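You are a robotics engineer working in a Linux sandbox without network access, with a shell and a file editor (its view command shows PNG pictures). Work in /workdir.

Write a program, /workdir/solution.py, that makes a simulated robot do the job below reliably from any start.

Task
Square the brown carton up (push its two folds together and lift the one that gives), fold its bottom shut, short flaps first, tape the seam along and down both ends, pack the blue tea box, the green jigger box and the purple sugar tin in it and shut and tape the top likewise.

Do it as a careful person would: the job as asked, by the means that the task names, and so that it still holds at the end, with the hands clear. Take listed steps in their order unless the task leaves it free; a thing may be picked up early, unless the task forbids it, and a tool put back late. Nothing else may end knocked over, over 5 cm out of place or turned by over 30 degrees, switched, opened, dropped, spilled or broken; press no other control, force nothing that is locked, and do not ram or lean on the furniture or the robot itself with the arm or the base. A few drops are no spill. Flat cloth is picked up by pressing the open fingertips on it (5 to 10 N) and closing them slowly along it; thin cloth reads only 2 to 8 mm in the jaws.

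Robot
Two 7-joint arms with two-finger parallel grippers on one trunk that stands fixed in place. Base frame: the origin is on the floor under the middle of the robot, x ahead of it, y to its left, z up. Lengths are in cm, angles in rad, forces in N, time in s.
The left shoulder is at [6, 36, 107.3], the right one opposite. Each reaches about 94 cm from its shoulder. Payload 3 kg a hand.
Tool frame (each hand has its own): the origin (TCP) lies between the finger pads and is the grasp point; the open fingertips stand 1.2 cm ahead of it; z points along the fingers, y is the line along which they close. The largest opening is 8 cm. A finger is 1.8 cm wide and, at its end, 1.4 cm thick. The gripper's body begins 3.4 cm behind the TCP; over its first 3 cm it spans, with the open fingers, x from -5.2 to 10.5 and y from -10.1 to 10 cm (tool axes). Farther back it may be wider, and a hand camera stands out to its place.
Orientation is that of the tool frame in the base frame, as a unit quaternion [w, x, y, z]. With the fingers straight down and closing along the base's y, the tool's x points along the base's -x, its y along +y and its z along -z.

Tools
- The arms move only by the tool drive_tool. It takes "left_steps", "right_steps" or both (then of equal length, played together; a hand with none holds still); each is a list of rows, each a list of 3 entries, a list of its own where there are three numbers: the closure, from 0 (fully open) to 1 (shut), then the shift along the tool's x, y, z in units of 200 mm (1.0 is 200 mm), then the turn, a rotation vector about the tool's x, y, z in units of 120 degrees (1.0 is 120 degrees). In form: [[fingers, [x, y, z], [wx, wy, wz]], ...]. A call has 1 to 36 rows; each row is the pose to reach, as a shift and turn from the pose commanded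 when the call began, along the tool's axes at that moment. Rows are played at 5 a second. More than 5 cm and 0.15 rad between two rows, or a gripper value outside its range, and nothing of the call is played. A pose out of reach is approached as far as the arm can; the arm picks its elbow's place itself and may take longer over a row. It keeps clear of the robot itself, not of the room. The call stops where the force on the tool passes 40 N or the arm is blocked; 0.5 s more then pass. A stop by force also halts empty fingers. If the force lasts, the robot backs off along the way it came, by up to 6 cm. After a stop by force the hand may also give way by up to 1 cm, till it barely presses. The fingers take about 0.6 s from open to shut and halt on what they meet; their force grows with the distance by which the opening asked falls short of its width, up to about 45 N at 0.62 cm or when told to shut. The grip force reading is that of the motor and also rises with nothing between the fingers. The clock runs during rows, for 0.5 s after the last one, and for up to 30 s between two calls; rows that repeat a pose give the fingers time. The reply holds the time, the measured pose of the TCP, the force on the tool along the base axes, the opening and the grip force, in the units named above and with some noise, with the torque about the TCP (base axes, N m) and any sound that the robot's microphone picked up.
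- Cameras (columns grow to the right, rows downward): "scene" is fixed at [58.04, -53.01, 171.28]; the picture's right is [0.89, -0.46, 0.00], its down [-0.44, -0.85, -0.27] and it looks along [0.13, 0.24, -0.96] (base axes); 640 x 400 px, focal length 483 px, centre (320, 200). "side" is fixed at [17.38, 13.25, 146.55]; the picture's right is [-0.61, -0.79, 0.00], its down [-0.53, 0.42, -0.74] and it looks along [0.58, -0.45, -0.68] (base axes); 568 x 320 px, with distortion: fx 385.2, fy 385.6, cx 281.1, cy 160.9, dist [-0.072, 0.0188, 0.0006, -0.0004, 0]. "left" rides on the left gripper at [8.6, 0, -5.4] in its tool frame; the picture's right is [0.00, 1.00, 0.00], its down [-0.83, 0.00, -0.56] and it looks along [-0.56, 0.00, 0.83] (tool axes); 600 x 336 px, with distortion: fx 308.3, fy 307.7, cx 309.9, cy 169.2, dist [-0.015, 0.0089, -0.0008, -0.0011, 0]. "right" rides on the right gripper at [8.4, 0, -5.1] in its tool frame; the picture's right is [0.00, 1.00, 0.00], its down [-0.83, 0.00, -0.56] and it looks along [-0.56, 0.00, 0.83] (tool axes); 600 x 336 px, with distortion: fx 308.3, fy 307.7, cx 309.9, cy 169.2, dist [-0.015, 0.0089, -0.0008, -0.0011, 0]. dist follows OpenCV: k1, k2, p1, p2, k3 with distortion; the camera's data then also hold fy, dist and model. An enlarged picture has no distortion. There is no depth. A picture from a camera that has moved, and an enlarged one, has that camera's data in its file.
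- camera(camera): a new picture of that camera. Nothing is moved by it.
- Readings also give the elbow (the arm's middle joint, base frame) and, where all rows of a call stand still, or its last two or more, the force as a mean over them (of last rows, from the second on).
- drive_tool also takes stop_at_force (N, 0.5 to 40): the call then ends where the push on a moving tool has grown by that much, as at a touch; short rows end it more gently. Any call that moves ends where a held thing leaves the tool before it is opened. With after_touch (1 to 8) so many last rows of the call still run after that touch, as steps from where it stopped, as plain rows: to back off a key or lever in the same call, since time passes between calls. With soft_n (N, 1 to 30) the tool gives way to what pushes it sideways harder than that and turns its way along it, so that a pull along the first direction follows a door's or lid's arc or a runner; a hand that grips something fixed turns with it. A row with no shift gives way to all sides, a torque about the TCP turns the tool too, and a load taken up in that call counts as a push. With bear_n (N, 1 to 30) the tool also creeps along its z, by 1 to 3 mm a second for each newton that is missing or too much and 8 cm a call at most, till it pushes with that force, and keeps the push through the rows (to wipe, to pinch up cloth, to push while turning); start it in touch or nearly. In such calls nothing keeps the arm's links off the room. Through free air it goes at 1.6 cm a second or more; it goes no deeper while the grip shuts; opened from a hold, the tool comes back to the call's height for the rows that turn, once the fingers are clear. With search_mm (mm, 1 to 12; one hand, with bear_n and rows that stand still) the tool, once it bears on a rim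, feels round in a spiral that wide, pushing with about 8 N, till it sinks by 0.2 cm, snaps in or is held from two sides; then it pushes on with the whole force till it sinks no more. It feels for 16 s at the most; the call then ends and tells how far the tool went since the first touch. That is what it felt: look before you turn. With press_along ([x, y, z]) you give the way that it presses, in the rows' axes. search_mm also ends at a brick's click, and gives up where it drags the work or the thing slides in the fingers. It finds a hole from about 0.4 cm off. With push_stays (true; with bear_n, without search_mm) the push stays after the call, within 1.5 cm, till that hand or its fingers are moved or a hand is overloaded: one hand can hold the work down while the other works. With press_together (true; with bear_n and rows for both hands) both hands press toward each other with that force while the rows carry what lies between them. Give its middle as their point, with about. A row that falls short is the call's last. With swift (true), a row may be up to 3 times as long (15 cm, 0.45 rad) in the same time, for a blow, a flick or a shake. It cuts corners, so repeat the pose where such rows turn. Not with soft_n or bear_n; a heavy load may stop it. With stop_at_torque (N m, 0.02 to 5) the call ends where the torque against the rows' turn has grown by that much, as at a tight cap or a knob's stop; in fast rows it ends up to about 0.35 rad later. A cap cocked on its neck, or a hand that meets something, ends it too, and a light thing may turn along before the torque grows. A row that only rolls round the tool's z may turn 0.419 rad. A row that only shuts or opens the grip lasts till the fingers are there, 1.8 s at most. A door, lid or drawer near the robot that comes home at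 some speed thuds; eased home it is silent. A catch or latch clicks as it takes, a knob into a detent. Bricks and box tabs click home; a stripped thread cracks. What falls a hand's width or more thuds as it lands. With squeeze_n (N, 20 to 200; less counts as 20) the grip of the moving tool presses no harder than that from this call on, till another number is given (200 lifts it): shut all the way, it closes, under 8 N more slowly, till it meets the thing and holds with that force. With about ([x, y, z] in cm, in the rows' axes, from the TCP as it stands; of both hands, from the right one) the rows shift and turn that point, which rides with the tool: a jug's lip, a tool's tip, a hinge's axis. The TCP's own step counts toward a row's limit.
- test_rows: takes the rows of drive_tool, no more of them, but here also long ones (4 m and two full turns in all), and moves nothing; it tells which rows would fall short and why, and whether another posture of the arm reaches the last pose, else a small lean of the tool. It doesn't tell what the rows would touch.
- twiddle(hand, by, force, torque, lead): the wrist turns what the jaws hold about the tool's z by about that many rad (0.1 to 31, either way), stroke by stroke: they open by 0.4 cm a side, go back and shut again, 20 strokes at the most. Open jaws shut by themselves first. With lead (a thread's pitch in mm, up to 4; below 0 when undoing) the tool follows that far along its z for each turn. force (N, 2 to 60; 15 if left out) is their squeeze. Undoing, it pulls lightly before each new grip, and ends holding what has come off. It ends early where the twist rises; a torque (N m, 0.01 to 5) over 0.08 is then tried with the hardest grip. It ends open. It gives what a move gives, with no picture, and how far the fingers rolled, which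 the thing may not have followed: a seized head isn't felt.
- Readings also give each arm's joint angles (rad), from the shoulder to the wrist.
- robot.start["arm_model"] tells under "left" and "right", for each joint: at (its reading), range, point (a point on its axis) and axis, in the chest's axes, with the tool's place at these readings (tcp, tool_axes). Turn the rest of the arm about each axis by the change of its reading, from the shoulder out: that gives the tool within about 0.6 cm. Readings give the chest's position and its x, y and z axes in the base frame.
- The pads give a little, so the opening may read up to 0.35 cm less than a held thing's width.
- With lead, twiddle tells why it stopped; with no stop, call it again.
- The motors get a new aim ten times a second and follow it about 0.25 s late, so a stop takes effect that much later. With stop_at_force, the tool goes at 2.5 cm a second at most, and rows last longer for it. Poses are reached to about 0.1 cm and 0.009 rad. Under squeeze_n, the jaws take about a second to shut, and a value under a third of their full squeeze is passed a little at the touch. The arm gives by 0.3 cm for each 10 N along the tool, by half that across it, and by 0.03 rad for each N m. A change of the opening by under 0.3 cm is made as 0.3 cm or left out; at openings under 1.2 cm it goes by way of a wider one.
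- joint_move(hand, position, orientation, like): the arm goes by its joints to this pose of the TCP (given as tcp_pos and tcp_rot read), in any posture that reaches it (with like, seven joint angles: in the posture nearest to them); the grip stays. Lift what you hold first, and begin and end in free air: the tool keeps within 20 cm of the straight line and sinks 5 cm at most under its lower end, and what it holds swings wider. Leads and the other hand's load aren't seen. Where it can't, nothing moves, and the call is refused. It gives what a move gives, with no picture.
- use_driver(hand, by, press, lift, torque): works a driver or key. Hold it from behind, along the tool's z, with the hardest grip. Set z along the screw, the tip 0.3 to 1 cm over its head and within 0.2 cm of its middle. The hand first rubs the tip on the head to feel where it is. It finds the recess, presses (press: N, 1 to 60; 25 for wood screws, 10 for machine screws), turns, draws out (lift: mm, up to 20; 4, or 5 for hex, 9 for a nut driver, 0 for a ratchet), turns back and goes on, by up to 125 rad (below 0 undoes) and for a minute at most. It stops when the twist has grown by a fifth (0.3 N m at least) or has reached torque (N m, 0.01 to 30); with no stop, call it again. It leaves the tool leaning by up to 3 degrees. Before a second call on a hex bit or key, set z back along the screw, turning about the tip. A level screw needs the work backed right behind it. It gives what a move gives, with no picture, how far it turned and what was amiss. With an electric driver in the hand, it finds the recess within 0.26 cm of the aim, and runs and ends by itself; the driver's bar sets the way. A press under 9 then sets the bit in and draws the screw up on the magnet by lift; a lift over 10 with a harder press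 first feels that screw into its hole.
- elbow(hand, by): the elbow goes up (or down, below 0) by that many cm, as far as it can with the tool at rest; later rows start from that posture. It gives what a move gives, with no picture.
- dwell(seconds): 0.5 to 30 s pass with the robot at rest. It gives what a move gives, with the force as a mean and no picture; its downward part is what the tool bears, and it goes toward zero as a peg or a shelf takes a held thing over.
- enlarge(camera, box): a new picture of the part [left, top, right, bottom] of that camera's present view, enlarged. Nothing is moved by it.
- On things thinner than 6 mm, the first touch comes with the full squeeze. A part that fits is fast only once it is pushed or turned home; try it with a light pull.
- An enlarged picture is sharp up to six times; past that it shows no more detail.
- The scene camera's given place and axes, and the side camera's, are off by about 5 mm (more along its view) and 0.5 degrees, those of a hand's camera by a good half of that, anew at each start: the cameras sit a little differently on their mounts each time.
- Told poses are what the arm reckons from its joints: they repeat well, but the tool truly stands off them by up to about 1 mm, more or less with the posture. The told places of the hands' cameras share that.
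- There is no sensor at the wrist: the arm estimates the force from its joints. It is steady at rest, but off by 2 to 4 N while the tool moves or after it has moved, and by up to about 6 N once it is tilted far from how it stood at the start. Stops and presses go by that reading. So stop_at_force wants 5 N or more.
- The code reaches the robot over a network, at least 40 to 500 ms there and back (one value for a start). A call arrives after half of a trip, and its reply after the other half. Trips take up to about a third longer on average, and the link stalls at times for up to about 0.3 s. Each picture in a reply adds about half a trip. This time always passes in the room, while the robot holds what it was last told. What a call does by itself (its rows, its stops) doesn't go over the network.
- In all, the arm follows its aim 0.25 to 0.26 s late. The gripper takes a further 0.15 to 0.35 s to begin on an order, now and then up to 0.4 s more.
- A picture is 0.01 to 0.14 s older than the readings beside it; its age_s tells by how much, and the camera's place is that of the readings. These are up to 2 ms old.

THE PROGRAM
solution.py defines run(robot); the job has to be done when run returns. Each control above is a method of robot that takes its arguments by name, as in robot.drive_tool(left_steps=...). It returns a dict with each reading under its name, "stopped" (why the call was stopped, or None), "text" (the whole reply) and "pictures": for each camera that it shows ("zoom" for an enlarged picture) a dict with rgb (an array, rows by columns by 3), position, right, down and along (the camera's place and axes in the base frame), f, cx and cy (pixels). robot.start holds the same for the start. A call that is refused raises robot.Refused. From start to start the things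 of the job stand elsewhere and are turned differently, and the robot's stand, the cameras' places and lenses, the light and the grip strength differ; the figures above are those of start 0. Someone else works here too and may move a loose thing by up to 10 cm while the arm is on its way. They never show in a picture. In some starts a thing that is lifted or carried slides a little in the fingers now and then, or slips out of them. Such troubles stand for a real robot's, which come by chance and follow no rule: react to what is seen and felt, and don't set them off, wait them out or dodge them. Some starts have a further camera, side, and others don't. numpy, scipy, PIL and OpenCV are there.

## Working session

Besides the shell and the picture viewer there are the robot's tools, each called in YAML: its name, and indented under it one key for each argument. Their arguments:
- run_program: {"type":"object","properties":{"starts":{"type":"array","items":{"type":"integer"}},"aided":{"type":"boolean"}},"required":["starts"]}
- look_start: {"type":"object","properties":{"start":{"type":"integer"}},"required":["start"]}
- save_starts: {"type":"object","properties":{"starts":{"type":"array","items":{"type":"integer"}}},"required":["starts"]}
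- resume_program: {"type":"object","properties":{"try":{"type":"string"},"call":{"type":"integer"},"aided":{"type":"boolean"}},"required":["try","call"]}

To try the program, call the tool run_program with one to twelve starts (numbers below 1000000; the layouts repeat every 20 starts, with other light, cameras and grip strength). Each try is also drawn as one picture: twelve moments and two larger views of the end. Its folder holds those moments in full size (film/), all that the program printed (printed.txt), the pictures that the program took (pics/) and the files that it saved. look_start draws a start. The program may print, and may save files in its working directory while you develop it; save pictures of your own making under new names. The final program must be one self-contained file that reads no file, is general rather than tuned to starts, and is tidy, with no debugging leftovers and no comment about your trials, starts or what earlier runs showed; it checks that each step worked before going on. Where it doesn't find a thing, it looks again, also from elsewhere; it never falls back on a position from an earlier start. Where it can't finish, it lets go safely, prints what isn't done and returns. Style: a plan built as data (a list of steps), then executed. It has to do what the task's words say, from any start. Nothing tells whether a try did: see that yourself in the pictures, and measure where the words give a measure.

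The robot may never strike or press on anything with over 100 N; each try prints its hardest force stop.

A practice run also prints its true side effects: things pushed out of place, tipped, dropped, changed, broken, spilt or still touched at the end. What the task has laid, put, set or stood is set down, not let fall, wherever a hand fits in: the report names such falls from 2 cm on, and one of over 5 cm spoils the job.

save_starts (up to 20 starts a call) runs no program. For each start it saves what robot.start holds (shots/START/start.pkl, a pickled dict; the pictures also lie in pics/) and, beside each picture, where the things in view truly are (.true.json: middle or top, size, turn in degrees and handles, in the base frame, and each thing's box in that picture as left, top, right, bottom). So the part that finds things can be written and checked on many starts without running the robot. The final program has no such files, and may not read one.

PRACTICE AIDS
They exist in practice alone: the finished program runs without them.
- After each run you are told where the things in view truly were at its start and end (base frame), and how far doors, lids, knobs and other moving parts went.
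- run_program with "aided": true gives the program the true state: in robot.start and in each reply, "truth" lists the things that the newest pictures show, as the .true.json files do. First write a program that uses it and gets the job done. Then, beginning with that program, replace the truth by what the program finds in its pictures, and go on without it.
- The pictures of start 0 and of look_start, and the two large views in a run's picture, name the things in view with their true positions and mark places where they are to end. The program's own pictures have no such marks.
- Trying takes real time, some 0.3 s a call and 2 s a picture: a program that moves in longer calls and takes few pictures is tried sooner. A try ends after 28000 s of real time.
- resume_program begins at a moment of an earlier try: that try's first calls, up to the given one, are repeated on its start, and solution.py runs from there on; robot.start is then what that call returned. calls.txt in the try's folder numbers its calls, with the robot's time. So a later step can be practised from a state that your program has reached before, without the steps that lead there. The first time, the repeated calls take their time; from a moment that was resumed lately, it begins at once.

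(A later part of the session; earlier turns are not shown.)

```bash
cd /workdir && cat prog/c_sight.py
```

```text
# ---------------------------------------------------------------- shapes, each a list of convex solids

def block(place, xs, ys, zs):
    return np.array([place.at(*corner) for corner in itertools.product(xs, ys, zs)])


def drum(place, x, y, radius, zs):
    return np.array([place.at(x + radius * cosd(a), y + radius * sind(a), z) for a in range(0, 360, 20) for z in zs])


def item_shape(name, place):
    length, width, height = SIZES[name]
    if name == TIN:
        return [drum(place, 0, 0, width / 2 - 0.2, (0, height))]
    return [block(place, (-length / 2, length / 2), (-width / 2, width / 2), (0, height))]


ORIGIN = Place(0, 0, 0)
GUN_HANDLE = block(ORIGIN, (-14.8, -2.4), (-2.65, -0.8), (1.3, 4.25)) - ORIGIN.c
GUN_HUB = drum(ORIGIN, *GUN_ROLL[:2], 3.45, (5.1,)) - ORIGIN.c
GUN_TAPE = drum(ORIGIN, *GUN_ROLL[:2], 5.2, (0.6, 5.1)) - ORIGIN.c
GUN_PLATE = np.array([(-4, 1.9, 0), (6, 1.9, 0), (14.2, -5.6, 0), (-3.8, -3.3, 0)])

# The ways in which the tape gun can lie: rolled about its handle, its nose raised, its middle this high.
Lie = collections.namedtuple('Lie', 'roll pitch height')
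LIES = PLATE_DOWN, PLATE_UP, ON_BACK, ON_ROLLER = Lie(0, 0, 2.8), Lie(180, 0, 2.7), Lie(-90, 21.5, 4.8), Lie(90, 6.5, 4.6)


class Gun:
    """The tape gun on the table."""

    def __init__(self, place, lie=PLATE_DOWN):
        self.place, self.lie = place, lie
        self.middle = place.at(z=lie.height)
        self.axes = rot(Z, place.yaw) @ rot(Y, -lie.pitch) @ rot(X, lie.roll)

    def at(self, points):
        return self.middle + (points - GUN_MIDDLE) @ self.axes.T

    def shifted(self, *move):
        return Gun(self.place.shifted(*move), self.lie)

    def near(self, other, cm, degrees):
        return self.lie == other.lie and self.place.near(other.place, cm, degrees)

    def parts(self, eye):
        """The handle, the hub's face and the roll as seen from there, and the side plate if it hides them."""
        behind = (eye - self.middle) @ self.axes[:, 2] < -GUN_MIDDLE[2]
        parts = (GUN_HANDLE, GUN_HUB * (1, 1, 0.1), GUN_TAPE, GUN_PLATE) if behind else (GUN_HANDLE, GUN_HUB, GUN_TAPE)
        return [self.at(part) for part in parts]


class Lying(collections.namedtuple('Lying', 'opened')):
    """The carton on a long wall, its other walls opened by this angle."""

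    def shape(self, place):
        x, z = SHORT_PANEL * cosd(self.opened), SHORT_PANEL * sind(self.opened)
        ends = LONG_PANEL / 2 + 0.25
        return [np.array([place.at(side * ends + up * x, y, 0.1 + up * (z + 0.4))
                          for side in (-1, 1) for up in (0, 1) for y in (-11.6, 11.6)])]


class Standing(collections.namedtuple('Standing', 'top short long')):
    """The carton on end: its height, and the angles of its upper flaps, two of each kind."""

    def with_flap(self, pair, which, angle):
        angles = list(getattr(self, pair))
        angles[which] = angle
        return self._replace(**{pair: tuple(angles)})

    def shape(self, place):
        xs, ys, foot = (-LONG_PANEL / 2, LONG_PANEL / 2), (-SHORT_PANEL / 2, SHORT_PANEL / 2), self.top - TOP_UP
        solids = [block(place, xs, ys, (0,))] if foot == 0 else []
        for inset, zs in [(0, (foot, self.top - 0.4))] + ([(0.4, (0, foot))] if foot else []):
            solids += [block(place, (side * HALF_LENGTH,), (ys[0] + inset, ys[1] - inset), zs) for side in (-1, 1)]
            solids += [block(place, (xs[0] + inset, xs[1] - inset), (side * HALF_WIDTH,), zs) for side in (-1, 1)]
        for pair, half in (('short', ys[1] - 0.4), ('long', xs[1] - 0.4)):
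            flaps = Flaps(place, self.top, pair)
            for side, angle in zip((-1, 1), getattr(self, pair)):
                hinge, along, _ = flaps.axes(side, angle)
                solids.append(np.array([hinge + along * r + np.cross(flaps.across, Z) * s
                                        for r in (0, FLAP_LENGTH) for s in (-half, half)]))
        return solids


FLAT, TUBE = Lying(2), Lying(90)


def robot_shape(rig, camera):
    """Generous hulls of what may stand between this camera and the table."""
    ball = np.array([unit(d) for d in itertools.product((-1, 0, 1), repeat=3) if any(d)])
    solids = []
    for hand in HANDS:
        p, R = rig.pose(hand)
        half = rig.width(hand) / 2
        parts = [[(x, side * (half + out), z) for x in (-1.3, 1.3) for out, z in ((-0.3, 1.5), (1.8, 1.5), (-0.3, -1.2), (1, -3.4), (4.5, -3.4))]
                 for side in (-1, 1)]
        if hand != camera:
            parts += [list(itertools.product((-4.5, 4.5), (-11.5, 11.5), (-11.5, -2.8))),
                      list(itertools.product((-7.5, 11.5), (-3.2, 3.2), (-10, -2.8)))]
            joints = rig.arm[hand].forward(rig.joints(hand))[2]
            chain = [(joints[1], 10), (joints[3], 11), (joints[5], 12), (p - R[:, 2] * 24, 7.5), (p - R[:, 2] * 14, 7)]
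            solids += [np.vstack([a + ball * ra, b + ball * rb]) for (a, ra), (b, rb) in zip(chain, chain[1:])]
        solids += [p + np.array(part) @ R.T for part in parts]
    return solids


# ---------------------------------------------------------------- seeing

# Colours as directions from white in the plane of log(red / green) and log(blue / green):
# from and to which angle, and how far from white.
BROWN, TEAL, ORANGE = 'brown', 'teal', 'orange'
HUES = {BLUE: (84, 135, 0.22, 9), TIN: (42, 82, 0.25, 9), GREEN: (189, 245, 0.13, 9), TEAL: (155, 191, 0.22, 9),
        BROWN: (285, 320, 0.2, 0.62), ORANGE: (278, 312, 0.62, 9)}


class Picture:
    """One picture, freed of lens distortion and colour cast, with the part that the robot hides.
    A camera's white is taken from its first view of the table."""

    def __init__(self, data, covers, white):
        self.position = np.array(data['position'], float)
        self.axes = np.array([data['right'], data['down'], data['along']], float)
        self.focal, self.centre = vec(data['f'], data.get('fy', data['f'])), vec(data['cx'], data['cy']) - 0.5
        rgb = np.asarray(data['rgb'], np.float32)
        if data.get('dist') is not None:
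            lens = np.array([[self.focal[0], 0, self.centre[0]], [0, self.focal[1], self.centre[1]], [0, 0, 1]])
            rgb = cv2.undistort(rgb, lens, np.asarray(data['dist'], float))
        self.size = rgb.shape[:2]
        self.free = ~self.draw(covers)
        rgb = cv2.GaussianBlur(rgb, (0, 0), 1.0)
        logs = np.log(rgb + 6)
        self.light, tint = logs[..., 1], logs[..., ::2] - logs[..., 1:2]
        self.bright, self.white = np.percentile(self.light, 90), white
        if white is None:
            pale = self.free & self.on_table() & (self.light > self.bright - 0.6)
            pale &= (np.abs(tint).max(axis=2) < 0.22) & (rgb.max(axis=2) < 248)
            self.white = np.median(tint[pale], axis=0) if pale.mean() > 0.03 else None
        tint = (tint - (0 if self.white is None else self.white)) * (rgb.min(axis=2, keepdims=True) < 235)
        self.hue, self.chroma = np.degrees(np.arctan2(tint[..., 1], tint[..., 0])) % 360, np.linalg.norm(tint, axis=2)

    def project(self, points):
        seen = (points - self.position) @ self.axes.T
        return seen[..., :2] / np.maximum(seen[..., 2:], 1e-3) * self.focal + self.centre

    def draw(self, solids):
        """Which pixels these solids cover."""
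        mask = np.zeros(self.size, np.uint8)
        for points in solids:
            depth = (points - self.position) @ self.axes[2] - 1.0
            ahead = depth > 0
            if not ahead.all():
                share = depth[ahead, None] / (depth[ahead, None] - depth[~ahead])
                cuts = points[ahead, None] + share[..., None] * (points[~ahead] - points[ahead, None])
                points = np.vstack([points[ahead], cuts.reshape(-1, 3)])
            if len(points) > 2:
                cv2.fillConvexPoly(mask, cv2.convexHull(np.round(self.project(points) * 16).astype(np.int32)), 1, shift=4)
        return mask.view(bool)

    def on_table(self, edge=50):
        return self.draw([block(ORIGIN, (edge + 0.7, 93), (-80, 19), (0,))])

    def grey(self):
        """The white table, in light or shade, and the wall."""
        return self.free & (self.chroma < 0.14) & (self.light > self.bright - 1.4)

    def colour(self, name):
        first, last, low, high = HUES[name]
        return self.free & (self.hue > first) & (self.hue < last) & (self.chroma > low) & (self.chroma < high)

    def sample(self, image, points):
        """The image's values at a grid of points; 0 outside the picture."""
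        where = np.clip(self.project(points), -9, 9999).astype(np.float32)
        return cv2.remap(image.astype(np.float32), where, None, cv2.INTER_LINEAR)


def ground(xs, ys, height):
    return np.stack(np.meshgrid(xs, ys, [TABLE + height], indexing='ij'), axis=-1)[:, :, 0]


class Evidence:
    """For each pixel of some pictures, whether it speaks for a thing (1), against it (-1) or says nothing (0)."""

    def __init__(self, pictures, votes, near=None):
        """Given the thing's place, each pixel counts by the area that it shows there."""
        self.pictures = pictures
        self.votes = [cv2.GaussianBlur(votes(picture).astype(np.float32), (0, 0), 1.0) for picture in pictures]
        self.weights = [(np.linalg.norm(near.at(z=8) - picture.position) / picture.focal[0] * 5) ** 2 if near else 1.0
                        for picture in pictures]

    def score(self, solids):
        return sum(weight * float(votes[picture.draw(solids)].sum())
                   for picture, votes, weight in zip(self.pictures, self.votes, self.weights))

    def agreement(self, solids):
        """How well the shape fits, from -1 to 1."""
        counts = [np.abs(votes[picture.draw(solids)]).sum() for picture, votes in zip(self.pictures, self.votes)]
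        return self.score(solids) / max(1, np.dot(counts, self.weights))

    def told(self, solids):
        """The largest share of the shape that any one picture tells about."""
        return max(np.abs(votes[picture.draw(solids)]).sum()
                   / max(1, cv2.contourArea(cv2.convexHull(picture.project(np.vstack(solids)).astype(np.float32))))
                   for picture, votes in zip(self.pictures, self.votes))

    def fit(self, shape, starts, step=1.0, turn=4.0):
        """The place near the best of the starts at which the shape fits best."""
        best, place = max(((self.score(shape(start)), start) for start in starts), key=lambda pair: pair[0])
        while step > 0.04:
            moves = [(step, 0, 0), (-step, 0, 0), (0, step, 0), (0, -step, 0)]
            moves += [(0, y * step / 2, s * turn) for s in (-1, 1) for y in (0, -1, 1)] if turn else []
            score, moved = max(((self.score(shape(p)), p) for p in (place.shifted(*move) for move in moves)), key=lambda pair: pair[0])
            if score > best:
                best, place = score, moved
            else:
                step, turn = step / 2, turn / 2
        return place

    def patch(self, inner, outer, height):
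        """The spot on the table with most of the colour within the inner radius and least out to the outer one."""
        xs, ys = np.arange(44, 100, 0.5), np.arange(-85, 46, 0.5)
        seen = np.max([picture.sample(votes > 0.3, ground(xs, ys, height)) for picture, votes in zip(self.pictures, self.votes)], axis=0)
        radius = np.hypot(*np.mgrid[-2 * outer:2 * outer + 1, -2 * outer:2 * outer + 1]) / 2
        weights = np.where(radius < inner, 1 - 0.3 * radius / inner, -1.0 * (radius <= outer))
        fits = cv2.filter2D(seen, -1, weights, borderType=cv2.BORDER_CONSTANT)
        i, j = np.unravel_index((fits - 1e6 * (ys > 36)).argmax(), fits.shape)
        return xs[i], ys[j]


class GunEvidence(Evidence):
    """What speaks for the tape gun: teal where its handle and hub would show, and tape where its roll would."""

    def __init__(self, pictures):
        super().__init__(pictures, lambda picture: picture.colour(TEAL) * 2.0 - picture.free)
        self.tape = Evidence(pictures, lambda picture: (picture.colour(ORANGE) | picture.colour(BROWN)) * 2.0 - picture.free)

    def tally(self, gun):
        """For each picture the votes on the handle, the hub and the roll."""
        for picture, teal, tape in zip(self.pictures, self.votes, self.tape.votes):
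            handle, hub, roll, *plate = gun.parts(picture.position)
            shown = ~picture.draw(plate)
            handle, hub = picture.draw([handle]) & shown, picture.draw([hub]) & shown
            yield teal[handle], teal[hub], tape[picture.draw([roll]) & shown & ~hub & ~handle]

    def score(self, gun):
        return sum(float(handle.sum() + hub.sum() + 0.5 * roll.sum()) for handle, hub, roll in self.tally(gun))

    def best(self, lie, spot, near):
        """The best fit of a gun that lies this way, with one of its teal parts at the spot or else near its old place."""
        parts = Gun(ORIGIN, lie).at(np.array([GUN_ROLL, GUN_GRASP, GUN_BUTT, (GUN_GRASP + GUN_BUTT) / 2]))
        starts = [Gun(Place(*spot, yaw).shifted(-x, -y), lie) for yaw in range(-180, 180, 12) for x, y, _ in parts]
        starts = sorted(starts, key=self.score)[-2:] + ([Gun(near.place, lie)] if near else [])
        return max((self.fit(lambda gun: gun, [start]) for start in starts), key=self.score)


class Sight:
    """Finds the things. A finder takes pictures and gives a place, or None if they don't show the thing well enough."""

    GUN_LOOKOUT = vec(58, -60, 108)
    LOOKOUTS = (('left', vec(56, 8, 106)), ('right', vec(58, -30, 106)), ('right', GUN_LOOKOUT),
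                ('left', vec(70, 5, 108)), ('left', vec(60, 25, 106)), ('right', vec(72, -35, 108)))

    def __init__(self, rig):
        self.rig = rig
        self.white = dict.fromkeys(('scene', 'side', *HANDS))
        self.edge, self.pictures = 50.0, []

    def look(self):
        """New pictures; a camera that turns out not to be there is forgotten."""
        self.pictures = []
        for camera in list(self.white):
            try:
                data = self.rig.robot.camera(camera=camera)['pictures'][camera]
            except self.rig.robot.Refused:
                del self.white[camera]
                continue
            self.pictures.append(Picture(data, robot_shape(self.rig, camera), self.white[camera]))
            self.white[camera] = self.pictures[-1].white
        return self.pictures

    def search(self, what, finder, *arguments):
        """Looks with all cameras, then with the hands at rest, then from other places."""
        found = finder(self.look(), *arguments)
        for hand, p in ((None, None), *self.LOOKOUTS):
            if found is not None:
                return found
            self.rig.rest([h for h in HANDS if h != hand])
            if hand:
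                self.rig.rise([hand], 27)
                self.rig.travel({hand: (p, upright(180))})
            found = finder(self.look(), *arguments)
        need(found is not None, 'the %s is not to be seen' % what)
        return found

    def table_edge(self, pictures):
        """The x at which the white table begins."""
        xs, ys = np.arange(44, 70, 0.25), np.arange(-70, 18.0)
        points = ground(xs, ys, 0)
        free = sum(picture.sample(picture.free, points).sum(axis=1) for picture in pictures)
        white = sum(picture.sample(picture.grey() & (picture.light > picture.bright - 0.7), points).sum(axis=1) for picture in pictures)
        share = white / np.maximum(free, 1)
        rise = [share[i:i + 8].mean() - share[i - 8:i].mean() for i in range(8, len(xs) - 8)]
        return float(xs[8 + np.argmax(rise)]) if max(rise) > 0.25 else None

    def item(self, pictures, name, near=None):
        evidence = Evidence(pictures, lambda picture: picture.colour(name) * 1.5 - picture.free * 0.5)
        x, y = evidence.patch(6, 9, 3)
        starts = [Place(x + dx, y + dy, yaw) for yaw in range(0, 1 if name == TIN else 180, 15)
                  for dx in (-1.5, 0, 1.5) for dy in (-1.5, 0, 1.5)]
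        place = evidence.fit(lambda p: item_shape(name, p), starts + ([near] if near else []), turn=0 if name == TIN else 8)
        fits, told = evidence.agreement(item_shape(name, place)), evidence.told(item_shape(name, place))
        around = evidence.agreement([drum(place, 0, 0, SIZES[name][0], (0, 4))])
        DEBUG.append((name, fits, told, around))
        if fits < 0.4 or told < 0.35 or around > fits - 0.3:
            return None
        if near:
            return Place(*place.c[:2], near.yaw + (0 if name == TIN else wrap(place.yaw - near.yaw, 180)))
        return place

    def gun(self, pictures, near=None):
        """The tape gun, whichever way it lies."""
        evidence = GunEvidence(pictures)
        spot = evidence.patch(4, 4, 4.5)
        *_, second, gun = sorted((evidence.best(lie, spot, near) for lie in LIES), key=evidence.score)
        handle, _, roll = (votes.sum() / (np.abs(votes).sum() + 50) for votes in map(np.concatenate, zip(*evidence.tally(gun))))
        told = min(evidence.told([gun.at(part)]) for part in (GUN_HANDLE, GUN_TAPE))
        DEBUG.append(('gun', handle, roll, told, evidence.score(second) / evidence.score(gun)))
        expected = near and gun.near(near, 2, 10) and told > 0.2
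        plain = told > 0.7 and evidence.score(second) < 0.75 * evidence.score(gun)
        return gun if handle > 0.1 and roll > 0.1 and (expected or plain) else None

    def board(self, pictures, near=None):
        """Off the white table, brown may be the wooden floor, which is a little redder than the carton."""
        def votes(picture):
            counts = picture.on_table(self.edge) | (picture.hue < 309) & bool(near)
            return ((picture.colour(BROWN) | picture.colour(ORANGE)) & counts) * 1.0 - picture.grey()
        return Evidence(pictures, votes, near)

    def flat(self, pictures, near=None):
        """The flat carton. The slits between its upper flaps tell at which end the fold gives."""
        evidence = self.board(pictures)
        x, y = evidence.patch(14, 14, 0.5)
        starts = [Place(x + dx, y + dy, yaw) for yaw in range(-180, 0, 15) for dx in (-3, 0, 3) for dy in (-3, 0, 3)]
        starts += [near.shifted(SHORT_PANEL / 2)] if near else []
        middle = evidence.fit(lambda p: FLAT.shape(p.shifted(-SHORT_PANEL / 2)), starts, step=2)
        shape = FLAT.shape(middle.shifted(-SHORT_PANEL / 2))
        fits, told = evidence.agreement(shape), evidence.told(shape)
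        slits = self.slit(pictures, middle) - self.slit(pictures, middle.shifted(turn=180))
        DEBUG.append(('flat', fits, told, slits))
        if near and abs(near.ex @ middle.ex) > 0.7:
            slits = near.ex @ middle.ex
        if fits < 0.82 or told < 0.3 or abs(slits) < 0.1:
            return None
        return middle.shifted(turn=0 if slits > 0 else 180).shifted(-SHORT_PANEL / 2)

    def slit(self, pictures, middle):
        """How dark the slits are where they would be."""
        x, depths = (SHORT_PANEL - LONG_PANEL) / 2, [0.0]
        for picture, side in itertools.product(pictures, (-1, 1)):
            points = np.array([[middle.at(x + dx, side * y, 0.9) for y in np.arange(6, 10.5, 0.3)] for dx in np.arange(-2.4, 2.5, 0.15)])
            if picture.sample(picture.free, points).min() > 0.9:
                profile = np.median(picture.sample(picture.light, points), axis=1)
                depths.append(max(min(profile[i - 6], profile[i + 6]) - profile[i] for i in range(8, 25)))
        return max(depths)

    def carton(self, pictures, form, near):
        """The carton, which should have this form and stand about there.
        The hands place it more exactly than the cameras see it, so a small difference counts little."""
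        if form == FLAT:
            return self.flat(pictures, near)
        evidence = self.board(pictures, near)
        place = evidence.fit(form.shape, [near])
        if evidence.agreement(form.shape(place)) < 0.88 or not place.near(near, 1.5, 6):
            starts = [near.shifted(x, y, turn) for x in range(-9, 10, 3) for y in range(-9, 10, 3) for turn in (-24, 0, 24)]
            place = evidence.fit(form.shape, starts + [place], step=2, turn=8)
        if isinstance(form, Standing) and evidence.agreement(form.shape(place)) < 0.86:
            form, place = max((self.fit_flaps(evidence, form, start) for start in (near, place)),
                              key=lambda fit: evidence.score(fit[0].shape(fit[1])))
        fits, told = evidence.agreement(form.shape(place)), evidence.told(form.shape(place))
        DEBUG.append(('carton', fits, told))
        if fits < 0.8 or told < 0.15:
            return None
        worse = 1 - evidence.score(form.shape(near)) / evidence.score(form.shape(place))
        return near.toward(place, np.interp(worse, (0.02, 0.07), (0.2, 1)))

    @staticmethod
    def fit_flaps(evidence, form, place):
        """The form and place that fit best if the flaps are not where they should be."""
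        for _ in range(2):
            for pair, which in itertools.product(FLAPS, (0, 1)):
                forms = [form] + [form.with_flap(pair, which, angle) for angle in range(-80, 81, 20)]
                form = max(forms, key=lambda f: evidence.score(f.shape(place)))
            place = evidence.fit(form.shape, [place])
        return form, place

    def prefers(self, pictures, place, shape, other):
        """From -1 to 1, how much more the pictures speak for one shape of the carton than for another."""
        evidence = self.board(pictures, place)
        votes = [weight * votes * (picture.draw(shape) * 1.0 - picture.draw(other))
                 for picture, votes, weight in zip(pictures, evidence.votes, evidence.weights)]
        told = sum(np.abs(v).sum() for v in votes)
        result = sum(v.sum() for v in votes) / (told + 200)
        DEBUG.append(('prefers', result, told))
        return result

    def inside(self, pictures, name, carton):
        """How many square cm of the thing are seen through the carton's opening."""
        points = np.array([[carton.at(x, y, TOP_UP) for x in np.arange(-9, 9.1, 0.5)] for y in np.arange(-6, 6.1, 0.5)])
        result = max(picture.sample(picture.colour(name), points).sum() / 4 for picture in pictures)
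        DEBUG.append(('inside', result))
        return result

    def taped(self, pictures, carton, top):
        """True if a picture shows tape all along the seam, else None: it may be hidden or glare."""
        points = np.array([[carton.at(x, y, top) for y in np.arange(-1.5, 1.6, 0.5)] for x in np.arange(-8.5, 8.6, 0.5)])
        shares = [(picture.sample(picture.colour(ORANGE), points).mean(axis=1) > 0.5).mean() for picture in pictures]
        DEBUG.append(('taped', shares))
        return max(shares) > 0.85 or None


DEBUG = []
```

```bash
cd /workdir && sed -n 1,440p prog/d_job.py
```

```text
# ---------------------------------------------------------------- poses of the hands

def clasp(side, middle, across, half, gap, roll):
    """One of two hands whose fingertips press opposite walls, rolled about the line between them."""
    slope = 13 * cosd(roll)
    out = half + gap + TIP * cosd(slope) + TIP_HALF * abs(sind(slope))
    return (middle + side * across * out + rot(across, -roll) @ Z * TIP * sind(slope),
            facing(side, across, slope, 1, roll))


class Flaps:
    """A pair of opposite flaps, one for each hand. Their angle is 0 when upright and 90 when shut."""

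    def __init__(self, carton, top, pair):
        self.span, depth = FLAPS[pair]
        self.middle = carton.at(z=top - depth)
        self.across = carton.ex if pair == 'short' else -carton.ey

    def axes(self, side, angle):
        """The hinge, the way along the flap and the normal of its outer face."""
        out = side * self.across
        return self.middle + out * self.span, Z * cosd(angle) - out * sind(angle), Z * sind(angle) + out * cosd(angle)

    def on_face(self, side, angle, radius, slope, gap=0.0, camera=-1, face=1):
        """Fingertips on the outer face (or the inner one, -1), this far from the hinge."""
        hinge, along, normal = self.axes(side, angle)
        R = facing(side, self.across, slope, camera)
        corner = vec(TIP_HALF * np.clip(-6 * face * (R[:, 0] @ normal), -1, 1), 0, TIP)
        return hinge + along * radius + face * normal * (BOARD / 2 + gap) - R @ corner, R

    def under_finger(self, side, angle, radius, gap=0.0):
        """One fingertip of an open hand on the outer face. The hand is in line with the seam and leans outward,
        so that it fits between the other two flaps."""
        hinge, along, normal = self.axes(side, angle)
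        aside = np.cross(Z, self.across)
        lean = rot(aside, side * 20)
        corner = -side * self.across * (4 + TIP_THICK * np.interp(angle, (60, 80), (1, 0))) - Z * TIP
        return hinge + along * radius + normal * (BOARD / 2 + gap) - lean @ corner, lean @ frame(-Z, -aside)

    def on_edge(self, side, angle, slope, gap=0.0):
        """The sides of the fingers against the flap's end, the fingertips 2 cm below it."""
        hinge, along, normal = self.axes(side, angle)
        R = facing(side, self.across, slope, -1)
        return hinge + along * FLAP_LENGTH + normal * BOARD / 2 + R @ vec(TIP_HALF, 0, 2 - TIP) + side * self.across * gap, R


def by_butt(gun, turn=0, pitch=0, lift=0.0, tilt=0):
    """A hand on the end of the tape gun's handle, which is raised about the nose by the pitch.
    The hand is turned against the gun, and tilts toward its nose."""
    place, length = gun.place, GUN_NOSE[0] - GUN_BUTT[0]
    p = gun.at(GUN_BUTT) + place.ex * length * (1 - cosd(pitch)) + Z * (length * sind(pitch) + lift + 0.3)
    return p, rot(place.ey, -tilt) @ upright(place.yaw + turn)


def clearance(points, blocks):
    """How far the points keep from things (place, size) that stand on the table."""
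    gaps = [np.inf]
    for place, size in blocks:
        d = points - place.at(z=size[2] / 2)
        beyond = np.abs(np.column_stack([d @ place.ex, d @ place.ey, d[:, 2]])) - np.array(size) / 2
        gaps.append((np.linalg.norm(np.maximum(beyond, 0), axis=1) + np.minimum(beyond.max(axis=1), 0)).min())
    return min(gaps)


class Grasp:
    """A way of holding one of the things. Turn is the hand's yaw against the thing's, back its offset from the middle."""

    BODY = np.array([(x, y, -3.4) for x in (-3.2, 0, 3.2) for y in np.linspace(-10, 10, 11)]
                    + [(x, y, -3.4) for x in (-5.2, 6.7, 10.5) for y in (-2.1, 0, 2.1)])

    def __init__(self, name, hand, turn, pitch=0, roll=0, back=0.0, depth=2.2, skew=0):
        self.name, self.hand, self.turn, self.skew = name, hand, turn, skew
        self.pitch, self.roll, self.back, self.depth = pitch, roll, back, depth
        self.width = SIZES[name][1]
        self.opening = 8.0 if skew or roll else min(8.0, self.width + 2.4)
        self.closure = 1 - self.opening / 8

    def pose(self, place, held=False):
        """The hand's pose; once held, the thing has lined up with the pads."""
        yaw = place.yaw + self.turn
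        p = place.at(z=SIZES[self.name][2] - self.depth + TIP * cosd(self.pitch) + 0.02 * abs(self.roll)) - heading(yaw) * self.back
        if held:
            return p, upright(yaw, self.pitch)
        return p - heading(yaw + 90) * 0.047 * self.roll, upright(yaw + self.skew, self.pitch, self.roll)

    def clear(self, place, blocks, held=False):
        """Whether the open hand keeps off the table and the other things."""
        p, R = self.pose(place, held)
        fingers = np.array([(x, side * (self.opening / 2 + out), z) for x in (-TIP_HALF, TIP_HALF) for side in (-1, 1)
                            for out, z in ((0, TIP), (TIP_THICK, TIP), (2.0, -1.0), (2.6, -3.4))])
        body = p + self.BODY @ R.T
        points = np.vstack([body, p + fingers @ R.T])
        return (points[:, 2].min() > TABLE + 0.3 and clearance(points, blocks) > 0.4
                and clearance(body, [(place, SIZES[self.name])]) > 0.3)


def moving_grasps(name):
    """Ways to take a thing wherever it stands, the plainest first."""
    round_thing = name == TIN
    ways = itertools.product(HANDS, range(0, 360, 20 if round_thing else 180), (0,) if round_thing else (0, -11, 11, -22, 22),
                             (0, -10, 10, -20, 20, -30, 30, 40, 48), (0, -9, 9, -17, 17), (0, 1) if round_thing else (0, -2, 2, 3))
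    ways = [way for way in ways if not (round_thing and way[5] and way[3] < 30)]

    def awkwardness(way):
        hand, _, skew, pitch, roll, back = way
        return 45 * (hand == 'right') + 2 * abs(skew) + abs(pitch) + 2.5 * abs(roll) + 8 * abs(back)
    return (Grasp(name, hand, turn, pitch, roll, back, skew=skew)
            for hand, turn, skew, pitch, roll, back in sorted(ways, key=awkwardness))


def packing_grasps(name):
    """The hand stops at the rim. What goes to the carton's floor is held by its top, and with one end low."""
    if name == TIN:
        return (Grasp(name, 'left', turn, depth=0.8) for turn in range(180, 540, 20))
    if name == BLUE:
        return (Grasp(name, 'left', turn, 24, back=2.7, depth=1.4) for turn in (0, 180))
    return (Grasp(name, 'left', turn, pitch) for pitch in (0, 8, -8, 15, -15) for turn in (0, 180))


# ---------------------------------------------------------------- the job

class Bench:
    """Where the work is done: as near to the robot as the table's edge allows."""

    def __init__(self, edge):
        self.edge, x = edge, max(66.5, edge + 9)
        y = np.interp(x, (66.5, 72), (-9, -2))
        self.flat = Place(x, y - 4, -85)          # the flat carton's lower long wall, ex toward the fold that gives
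        self.taping = Place(x, min(y, -6), -20)   # the standing carton, ex along its seam
        self.packing = Place(max(66.5, edge + 5), -9, -20)
        first = max(60, edge + 3.5)
        self.shelf = [Place(x, y, yaw) for y in (25, 22)
                      for xs in (np.linspace(first, min(first + 20, 84.5), 3), np.arange(first, 86, 1.5))
                      for yaw in (90, 270) for x in xs]
        self.relay = [Place(x + dx, y, yaw) for y in (0, 4, -4, 8, -8, 12) for dx in (0, -3, 3, 6) for yaw in range(0, 360, 45)]


UPRIGHT, SQUARE, SHUT = (0, 0), (88, 88), (90, 90)


class Job:
    """The steps of the job. Each begins and ends with the hands off the work, and raises Trouble if it fails."""

    def __init__(self, robot):
        self.rig = Rig(robot)
        self.sight = Sight(self.rig)
        self.failures = (Trouble, robot.Refused)
        self.bench = self.carton = self.gun = self.gun_home = self.held = None
        self.form, self.items, self.gun_tilt = FLAT, {}, 0

    @property
    def top(self):
        return self.form.top

    @property
    def headroom(self):
        """A height at which a hand, and a box in it, pass over the carton and the things."""
        return 14 if self.form == FLAT else self.top + 11

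    # ---- looking

    def survey(self):
        sight = self.sight
        self.rig.rest()
        sight.edge = sight.search('table\'s edge', sight.table_edge)
        self.bench = Bench(sight.edge)
        self.items = {name: sight.item(sight.pictures, name) or sight.search(name, sight.item, name) for name in SIZES}
        self.carton = sight.flat(sight.pictures) or sight.search('flat carton', sight.flat)

    def close_in(self, approach, place, cm, degrees, what, finder, *arguments):
        """Brings the hands up to a thing and looks again from there, since it may have been moved meanwhile."""
        for _ in range(6):
            approach(place)
            seen = finder(self.sight.look(), *arguments, place)
            if seen and seen.near(place, cm, degrees):
                return seen
            place = seen or self.sight.search(what, finder, *arguments, place)
        raise Trouble('the %s does not stay where it is seen' % what)

    def close_in_on_carton(self, approach, cm=1.2, degrees=5):
        def to(place):
            self.carton = place
            approach()
        self.carton = self.close_in(to, self.carton, cm, degrees, 'carton', self.sight.carton, self.form)

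    def confirm(self, complaint, form, place=None):
        """Checks that the carton has come to this form and place."""
        place = place or self.carton
        if not self.looks_like(form, place):
            self.rig.rest()
            need(self.looks_like(form, place), complaint)
        self.form, self.carton = form, place
        self.carton = self.sight.carton(self.sight.pictures, form, place) or self.sight.search('carton', self.sight.carton, form, place)

    def looks_like(self, form, place):
        """Whether the pictures speak no more for the carton's old form, or for any one flap's old angle."""
        sight, old = self.sight, self.form
        place = sight.carton(sight.look(), form, place) or place
        if isinstance(old, Standing) and old.top == form.top and old != form:
            others = [form.with_flap(pair, k, angle).shape(place) for pair in FLAPS
                      for k, angle in enumerate(getattr(old, pair)) if angle != getattr(form, pair)[k]]
        else:
            others = [old.shape(sight.carton(sight.pictures, old, self.carton) or self.carton)] * (old != form)
        return all(sight.prefers(sight.pictures, place, form.shape(place), other) > -0.4 for other in others)

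    # ---- the three things

    def blocks(self, but):
        """All that stands on the table, but one thing."""
        if self.form == FLAT:
            carton = [(self.carton.shifted(SHORT_PANEL / 2), (32, 23.4, 1.2))]
        else:
            carton = [(self.carton, (31.5, 13, 11.5)), (self.carton, (19, 27, 11.5))]
        return carton + [(place, SIZES[name]) for name, place in self.items.items() if name != but]

    def choose(self, grasps, place, held=False):
        for grasp in grasps:
            arm, (p, R) = self.rig.arm[grasp.hand], grasp.pose(place, held)
            if (arm.spare(p, R) > 0.5 and grasp.clear(place, self.blocks(grasp.name), held)
                    and arm.posture(p, R) is not None):
                return grasp
        return None

    def hover(self, hand, p, R, closure, height, over):
        """Brings a hand above a pose, by a way that clears whatever is lower than `over`."""
        rig = self.rig
        now, turned = rig.aim[hand]
        if np.linalg.norm((p - now)[:2]) > 3 or np.linalg.norm(rotvec_of(turned.T @ R)) > 0.3:
            rig.rise([hand], over)
            rig.travel({hand: rig.above(hand, p, R, over)}, closure)
        rig.go(hand, p + Z * height, R, closure)

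    def take(self, name, grasps):
        rig, chosen = self.rig, []

        def approach(place):
            self.items[name] = place
            grasp = self.choose(itertools.chain(chosen, grasps(name)), place)
            need(grasp, 'no hand can get at the %s' % name)
            chosen[:] = [grasp]
            rig.rest([h for h in HANDS if h != grasp.hand])
            self.hover(grasp.hand, *grasp.pose(place), grasp.closure, 5.5, self.headroom)
        self.items[name] = self.close_in(approach, self.items[name], 1.0, 8, name, self.sight.item, name)
        grasp = chosen[0]
        p, R = grasp.pose(self.items[name])
        with rig.retracing():
            rig.go(grasp.hand, p + Z * 4, R)
            need(rig.go(grasp.hand, p, step=1.0, stop_at_force=9), 'the fingers met something on the way down')
        rig.jaws(grasp.hand, 1, squeeze_n=20)
        self.held = grasp
        self.check_hold()
        rig.shift(grasp.hand, Z * 3)
        self.check_hold()
        return grasp

    def check_hold(self):
        grasp = self.held
        if not 3.3 < self.rig.width(grasp.hand) < 6.8:
            self.held = None
            self.rig.jaws(grasp.hand, 0)
            raise Trouble('the %s is not in the fingers' % grasp.name)

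    def set_down(self, place):
        rig, grasp = self.rig, self.held
        p, R = grasp.pose(place, held=True)
        self.hover(grasp.hand, p, R, None, 2.2, self.headroom)
        self.check_hold()
        rig.go(grasp.hand, p - Z * 0.5, step=0.25, stop_at_force=7)
        rig.jaws(grasp.hand, grasp.closure)
        self.held, self.items[grasp.name] = None, place
        rig.rise([grasp.hand], 12)

    def free_spot(self, grasp):
        """Where the held thing can be set down: on the left for good, or by the right hand for the left one."""
        name = grasp.name
        length, width, _ = SIZES[name]
        for spot in (self.bench.shelf if grasp.hand == 'left' else []) + self.bench.relay:
            spot = spot.shifted(turn=-grasp.turn)
            outline = np.array([spot.at(x * length, y * width, 1) for x in np.linspace(-0.5, 0.5, 5) for y in (-0.5, 0, 0.5)])
            if (clearance(outline, self.blocks(name)) > 3.5 and self.choose([grasp], spot, held=True)
                    and self.choose(packing_grasps(name), spot)):
                return spot
        return self.items[name]

    def aside(self, name):
        place = self.items[name]
        return place.c[1] > 20 and self.choose(packing_grasps(name), place) is not None

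    def see_items(self):
        sight = self.sight
        self.rig.rest()
        sight.look()
        self.items = {name: sight.item(sight.pictures, name, place) or sight.search(name, sight.item, name, place)
                      for name, place in self.items.items()}

    def make_room(self):
        """Sets the three things aside, in a row on the left; what only the right hand reaches is handed on."""
        for _ in range(10):
            if all(map(self.aside, self.items)):
                self.see_items()
            waiting = [name for name in self.items if not self.aside(name)]
            if not waiting:
                return
            ways = [self.choose(moving_grasps(name), self.items[name]) for name in waiting]
            ways = sorted(filter(None, ways), key=lambda g: (g.hand, -self.items[g.name].c[1]))
            need(ways, 'no hand can get at the %s' % waiting[0])
            self.set_down(self.free_spot(self.take(ways[0].name, moving_grasps)))
        raise Trouble('the things are still in the way')

    # ---- the flat carton

    def drag(self):
        """Slides the flat carton toward its place under the fingertips: one hand fetches it, two turn it."""
        rig, goal = self.rig, self.bench.flat.shifted(SHORT_PANEL / 2)
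        far = self.carton.shifted(SHORT_PANEL / 2).distance(goal) > 4
        hands, spread = (('right',), 0) if far else (HANDS, 9)
        turn = 0 if far else np.clip(wrap(goal.yaw - self.carton.yaw), -50, 50)

        def pose(hand, share, height):
            out = SIDE[hand] * heading(-90 + turn * (share - 0.5))
            p = self.carton.shifted(SHORT_PANEL / 2).toward(goal, share).at(z=TIP + height) + out * spread
            return rig.within_reach(hand, p, upright(bearing(out), 0 if far else -12))

        def approach():
            rig.rest([h for h in HANDS if h not in hands])
            rig.rise(hands, 14)
            rig.travel({h: pose(h, 0, 12) for h in hands}, 0.5)
            rig.play({h: [pose(h, 0, 4)] for h in hands})
        self.close_in_on_carton(approach, 2, 8)
        rig.play({h: [pose(h, 0, 1.9)] for h in hands}, step=1.0)
        free = rig.forces()
        rig.play({h: [pose(h, 0, 0.65)] for h in hands}, step=0.25)
        sunk = rig.bear(hands, -Z, free, 9)
        rig.play({h: [pose(h, k, 0.65 - sunk[h]) for k in np.linspace(0, 1, 16)] for h in hands}, step=1.5)
        rig.rise(hands, 20)
        expected = Place(*goal.c[:2], self.carton.yaw + turn).shifted(-SHORT_PANEL / 2)
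        self.carton = self.sight.search('flat carton', self.sight.flat, expected)

    def lay_out(self):
        for _ in range(9):
            if self.carton.near(self.bench.flat, 2.5, 7):
                return
            self.drag()
        raise Trouble('the flat carton does not follow the fingers')

    def fold_pose(self, side, opened, press=0.0, lift=0.0, lean=None, roll=None):
        """A hand at one fold of the carton, whose walls are opened by this angle while it rolls on its lower edge."""
        if roll is None:
            level = bearing((LONG_PANEL + SHORT_PANEL * cosd(opened), SHORT_PANEL * sind(opened)))
            roll = level * np.interp(opened, (12, 50), (0, 1)) + np.interp(opened, (100, 148), (0, 15))
        if side < 0:
            x, z = LONG_PANEL * (0.5 - cosd(roll)), LONG_PANEL * sind(roll)
            lean = np.interp(opened, (30, 110, 148), (0, 28, 39)) if lean is None else lean
        else:
            x, z = LONG_PANEL / 2 + SHORT_PANEL * cosd(opened - roll), SHORT_PANEL * sind(opened - roll)
            lean = np.interp(opened, (30, 110), (0, 10))
        R = rot(self.carton.ey, side * lean) @ frame(-Z, side * self.carton.ex)
        below = np.interp(opened, (15, 50), (0.27 if side < 0 else 0.65, 0.8))
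        touch = vec(-TIP_HALF - BOARD * min(1, opened / 50), 0, TIP - below)
        return self.carton.at(x - side * press, 0, BOARD + z + lift) - R @ touch, R

    def squeeze(self, free):
        return np.mean([self.rig.push(h, -SIDE[h] * self.carton.ex, free) for h in HANDS])

    def square_up(self):
        """Pushes the two folds together, lifts the one that gives and folds the walls on till they stay square."""
        rig = self.rig

        def approach():
            self.lay_out()
            rig.rise(HANDS, 14)
            rig.travel({h: self.fold_pose(SIDE[h], 2, -1.3, 13) for h in HANDS}, 0.35)
            rig.both(self.fold_pose, [(2, -1.3, 4)])
        approach()
        self.close_in_on_carton(approach)
        with rig.retracing():
            rig.both(self.fold_pose, [(2, -1.3, 2), (2, -1.3, 1.5)], step=1.0)
            free = rig.forces()
            rig.both(self.fold_pose, [(2, -1.3)], step=0.25)
            need(all(rig.push(h, -Z, free) < 8 for h in HANDS), 'a hand came down on the carton')
            press = 1.0
            for _ in range(4):
                rig.both(self.fold_pose, [(2, press)], step=0.25)
                lack = 33 - self.squeeze(free)
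                if abs(lack) < 1.5:
                    break
                press += min(0.6, 0.038 * lack)
            need(lack < 10, 'the folds are not between the fingers')
            rig.both(self.fold_pose, [(a, np.interp(a, (6, 15, 30), (press, 0.9, 0.3))) for a in (*range(3, 13), *range(14, 31, 2))])
            for angles in np.array_split((*range(33, 133, 3), 134, 136), 9):
                need(self.squeeze(free) < 20, 'the folds do not give')
                rig.both(self.fold_pose, [(a, np.interp(a, (30, 45), (0.3, 0))) for a in angles])
        rig.wait(12)
        rig.both(self.fold_pose, (132, 128, 124, 120))
        rig.both(self.fold_pose, [(120 - 24 * k, 0, 0, np.interp(k, (0, 0.5, 1), (31, 40, 35)), 47.7 - 41.7 * k)
                                  for k in np.linspace(0.1, 1, 10)])
        rig.play({h: [(rig.aim[h][0] + SIDE[h] * self.carton.ex * (3 - SIDE[h]),)] for h in HANDS}, step=0.4)
        rig.play({h: [(rig.aim[h][0] * (1, 1, 0) + SIDE[h] * self.carton.ex * 3 + Z * (TABLE + 25),)] for h in HANDS})
        self.confirm('the carton has not opened', TUBE)

    # ---- the squared carton

    def grip_walls(self, pose, across):
        """Closes both hands, standing 1 cm off, on the walls."""
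        rig = self.rig
        free = rig.forces()
        rig.both(pose, [-0.45], step=0.25)
        need(np.mean([rig.push(h, -SIDE[h] * across, free) for h in HANDS]) > 3, 'the carton is not between the hands')

    def stand_up(self):
        """Lifts the tube between the fingertips and stands it with the bottom flaps up."""
        rig, goal = self.rig, Place(*self.bench.taping.c[:2], self.bench.flat.yaw)

        def pose(side, gap, turned=0, height=HALF_WIDTH):
            place = self.carton.toward(goal, turned / 90)
            middle = place.at(z=height) + rot(place.ex, -turned) @ (1.2 * Z - 1.5 * place.ey)
            return clasp(side, middle, place.ex, HALF_LENGTH, gap, turned - 25)

        def approach():
            rig.rise(HANDS, 25)
            rig.travel({h: (self.carton.at(SIDE[h] * 19, 0, 25), facing(SIDE[h], self.carton.ex, 55, 1)) for h in HANDS}, 0.35)
            rig.both(pose, [(4, 0, 12), (3.5, 0, HALF_WIDTH)])
        self.close_in_on_carton(approach)
        with rig.retracing():
            rig.both(pose, [1.2], step=1.0)
            self.grip_walls(pose, self.carton.ex)
            rig.both(pose, [(-0.45, a, min(15, 10 + a / 6)) for a in range(0, 91, 6)] + [(-0.45, 90, 12.3)], step=2)
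        rig.both(pose, [(-0.45, 90, 11.7), (1, 90, 11.7)], step=0.25)
        rig.both(pose, [(5, 90, 13)])
        rig.play({h: [(goal.at(SIDE[h] * 19, 0, 27), facing(SIDE[h], goal.ex, 40, 1))] for h in HANDS})
        self.confirm('the carton does not stand', Standing(BOTTOM_UP, UPRIGHT, UPRIGHT), goal)

    def flaps(self, pair):
        """The flaps as the hands work on them: those of the top a little off their middles, within easier reach."""
        nearer = (0, 0) if self.top != TOP_UP else (0, -3) if pair == 'short' else (-3.5, 0)
        return Flaps(self.carton.shifted(*nearer), self.top, pair)

    def fold_short_flaps(self, pose, sure, deepest):
```

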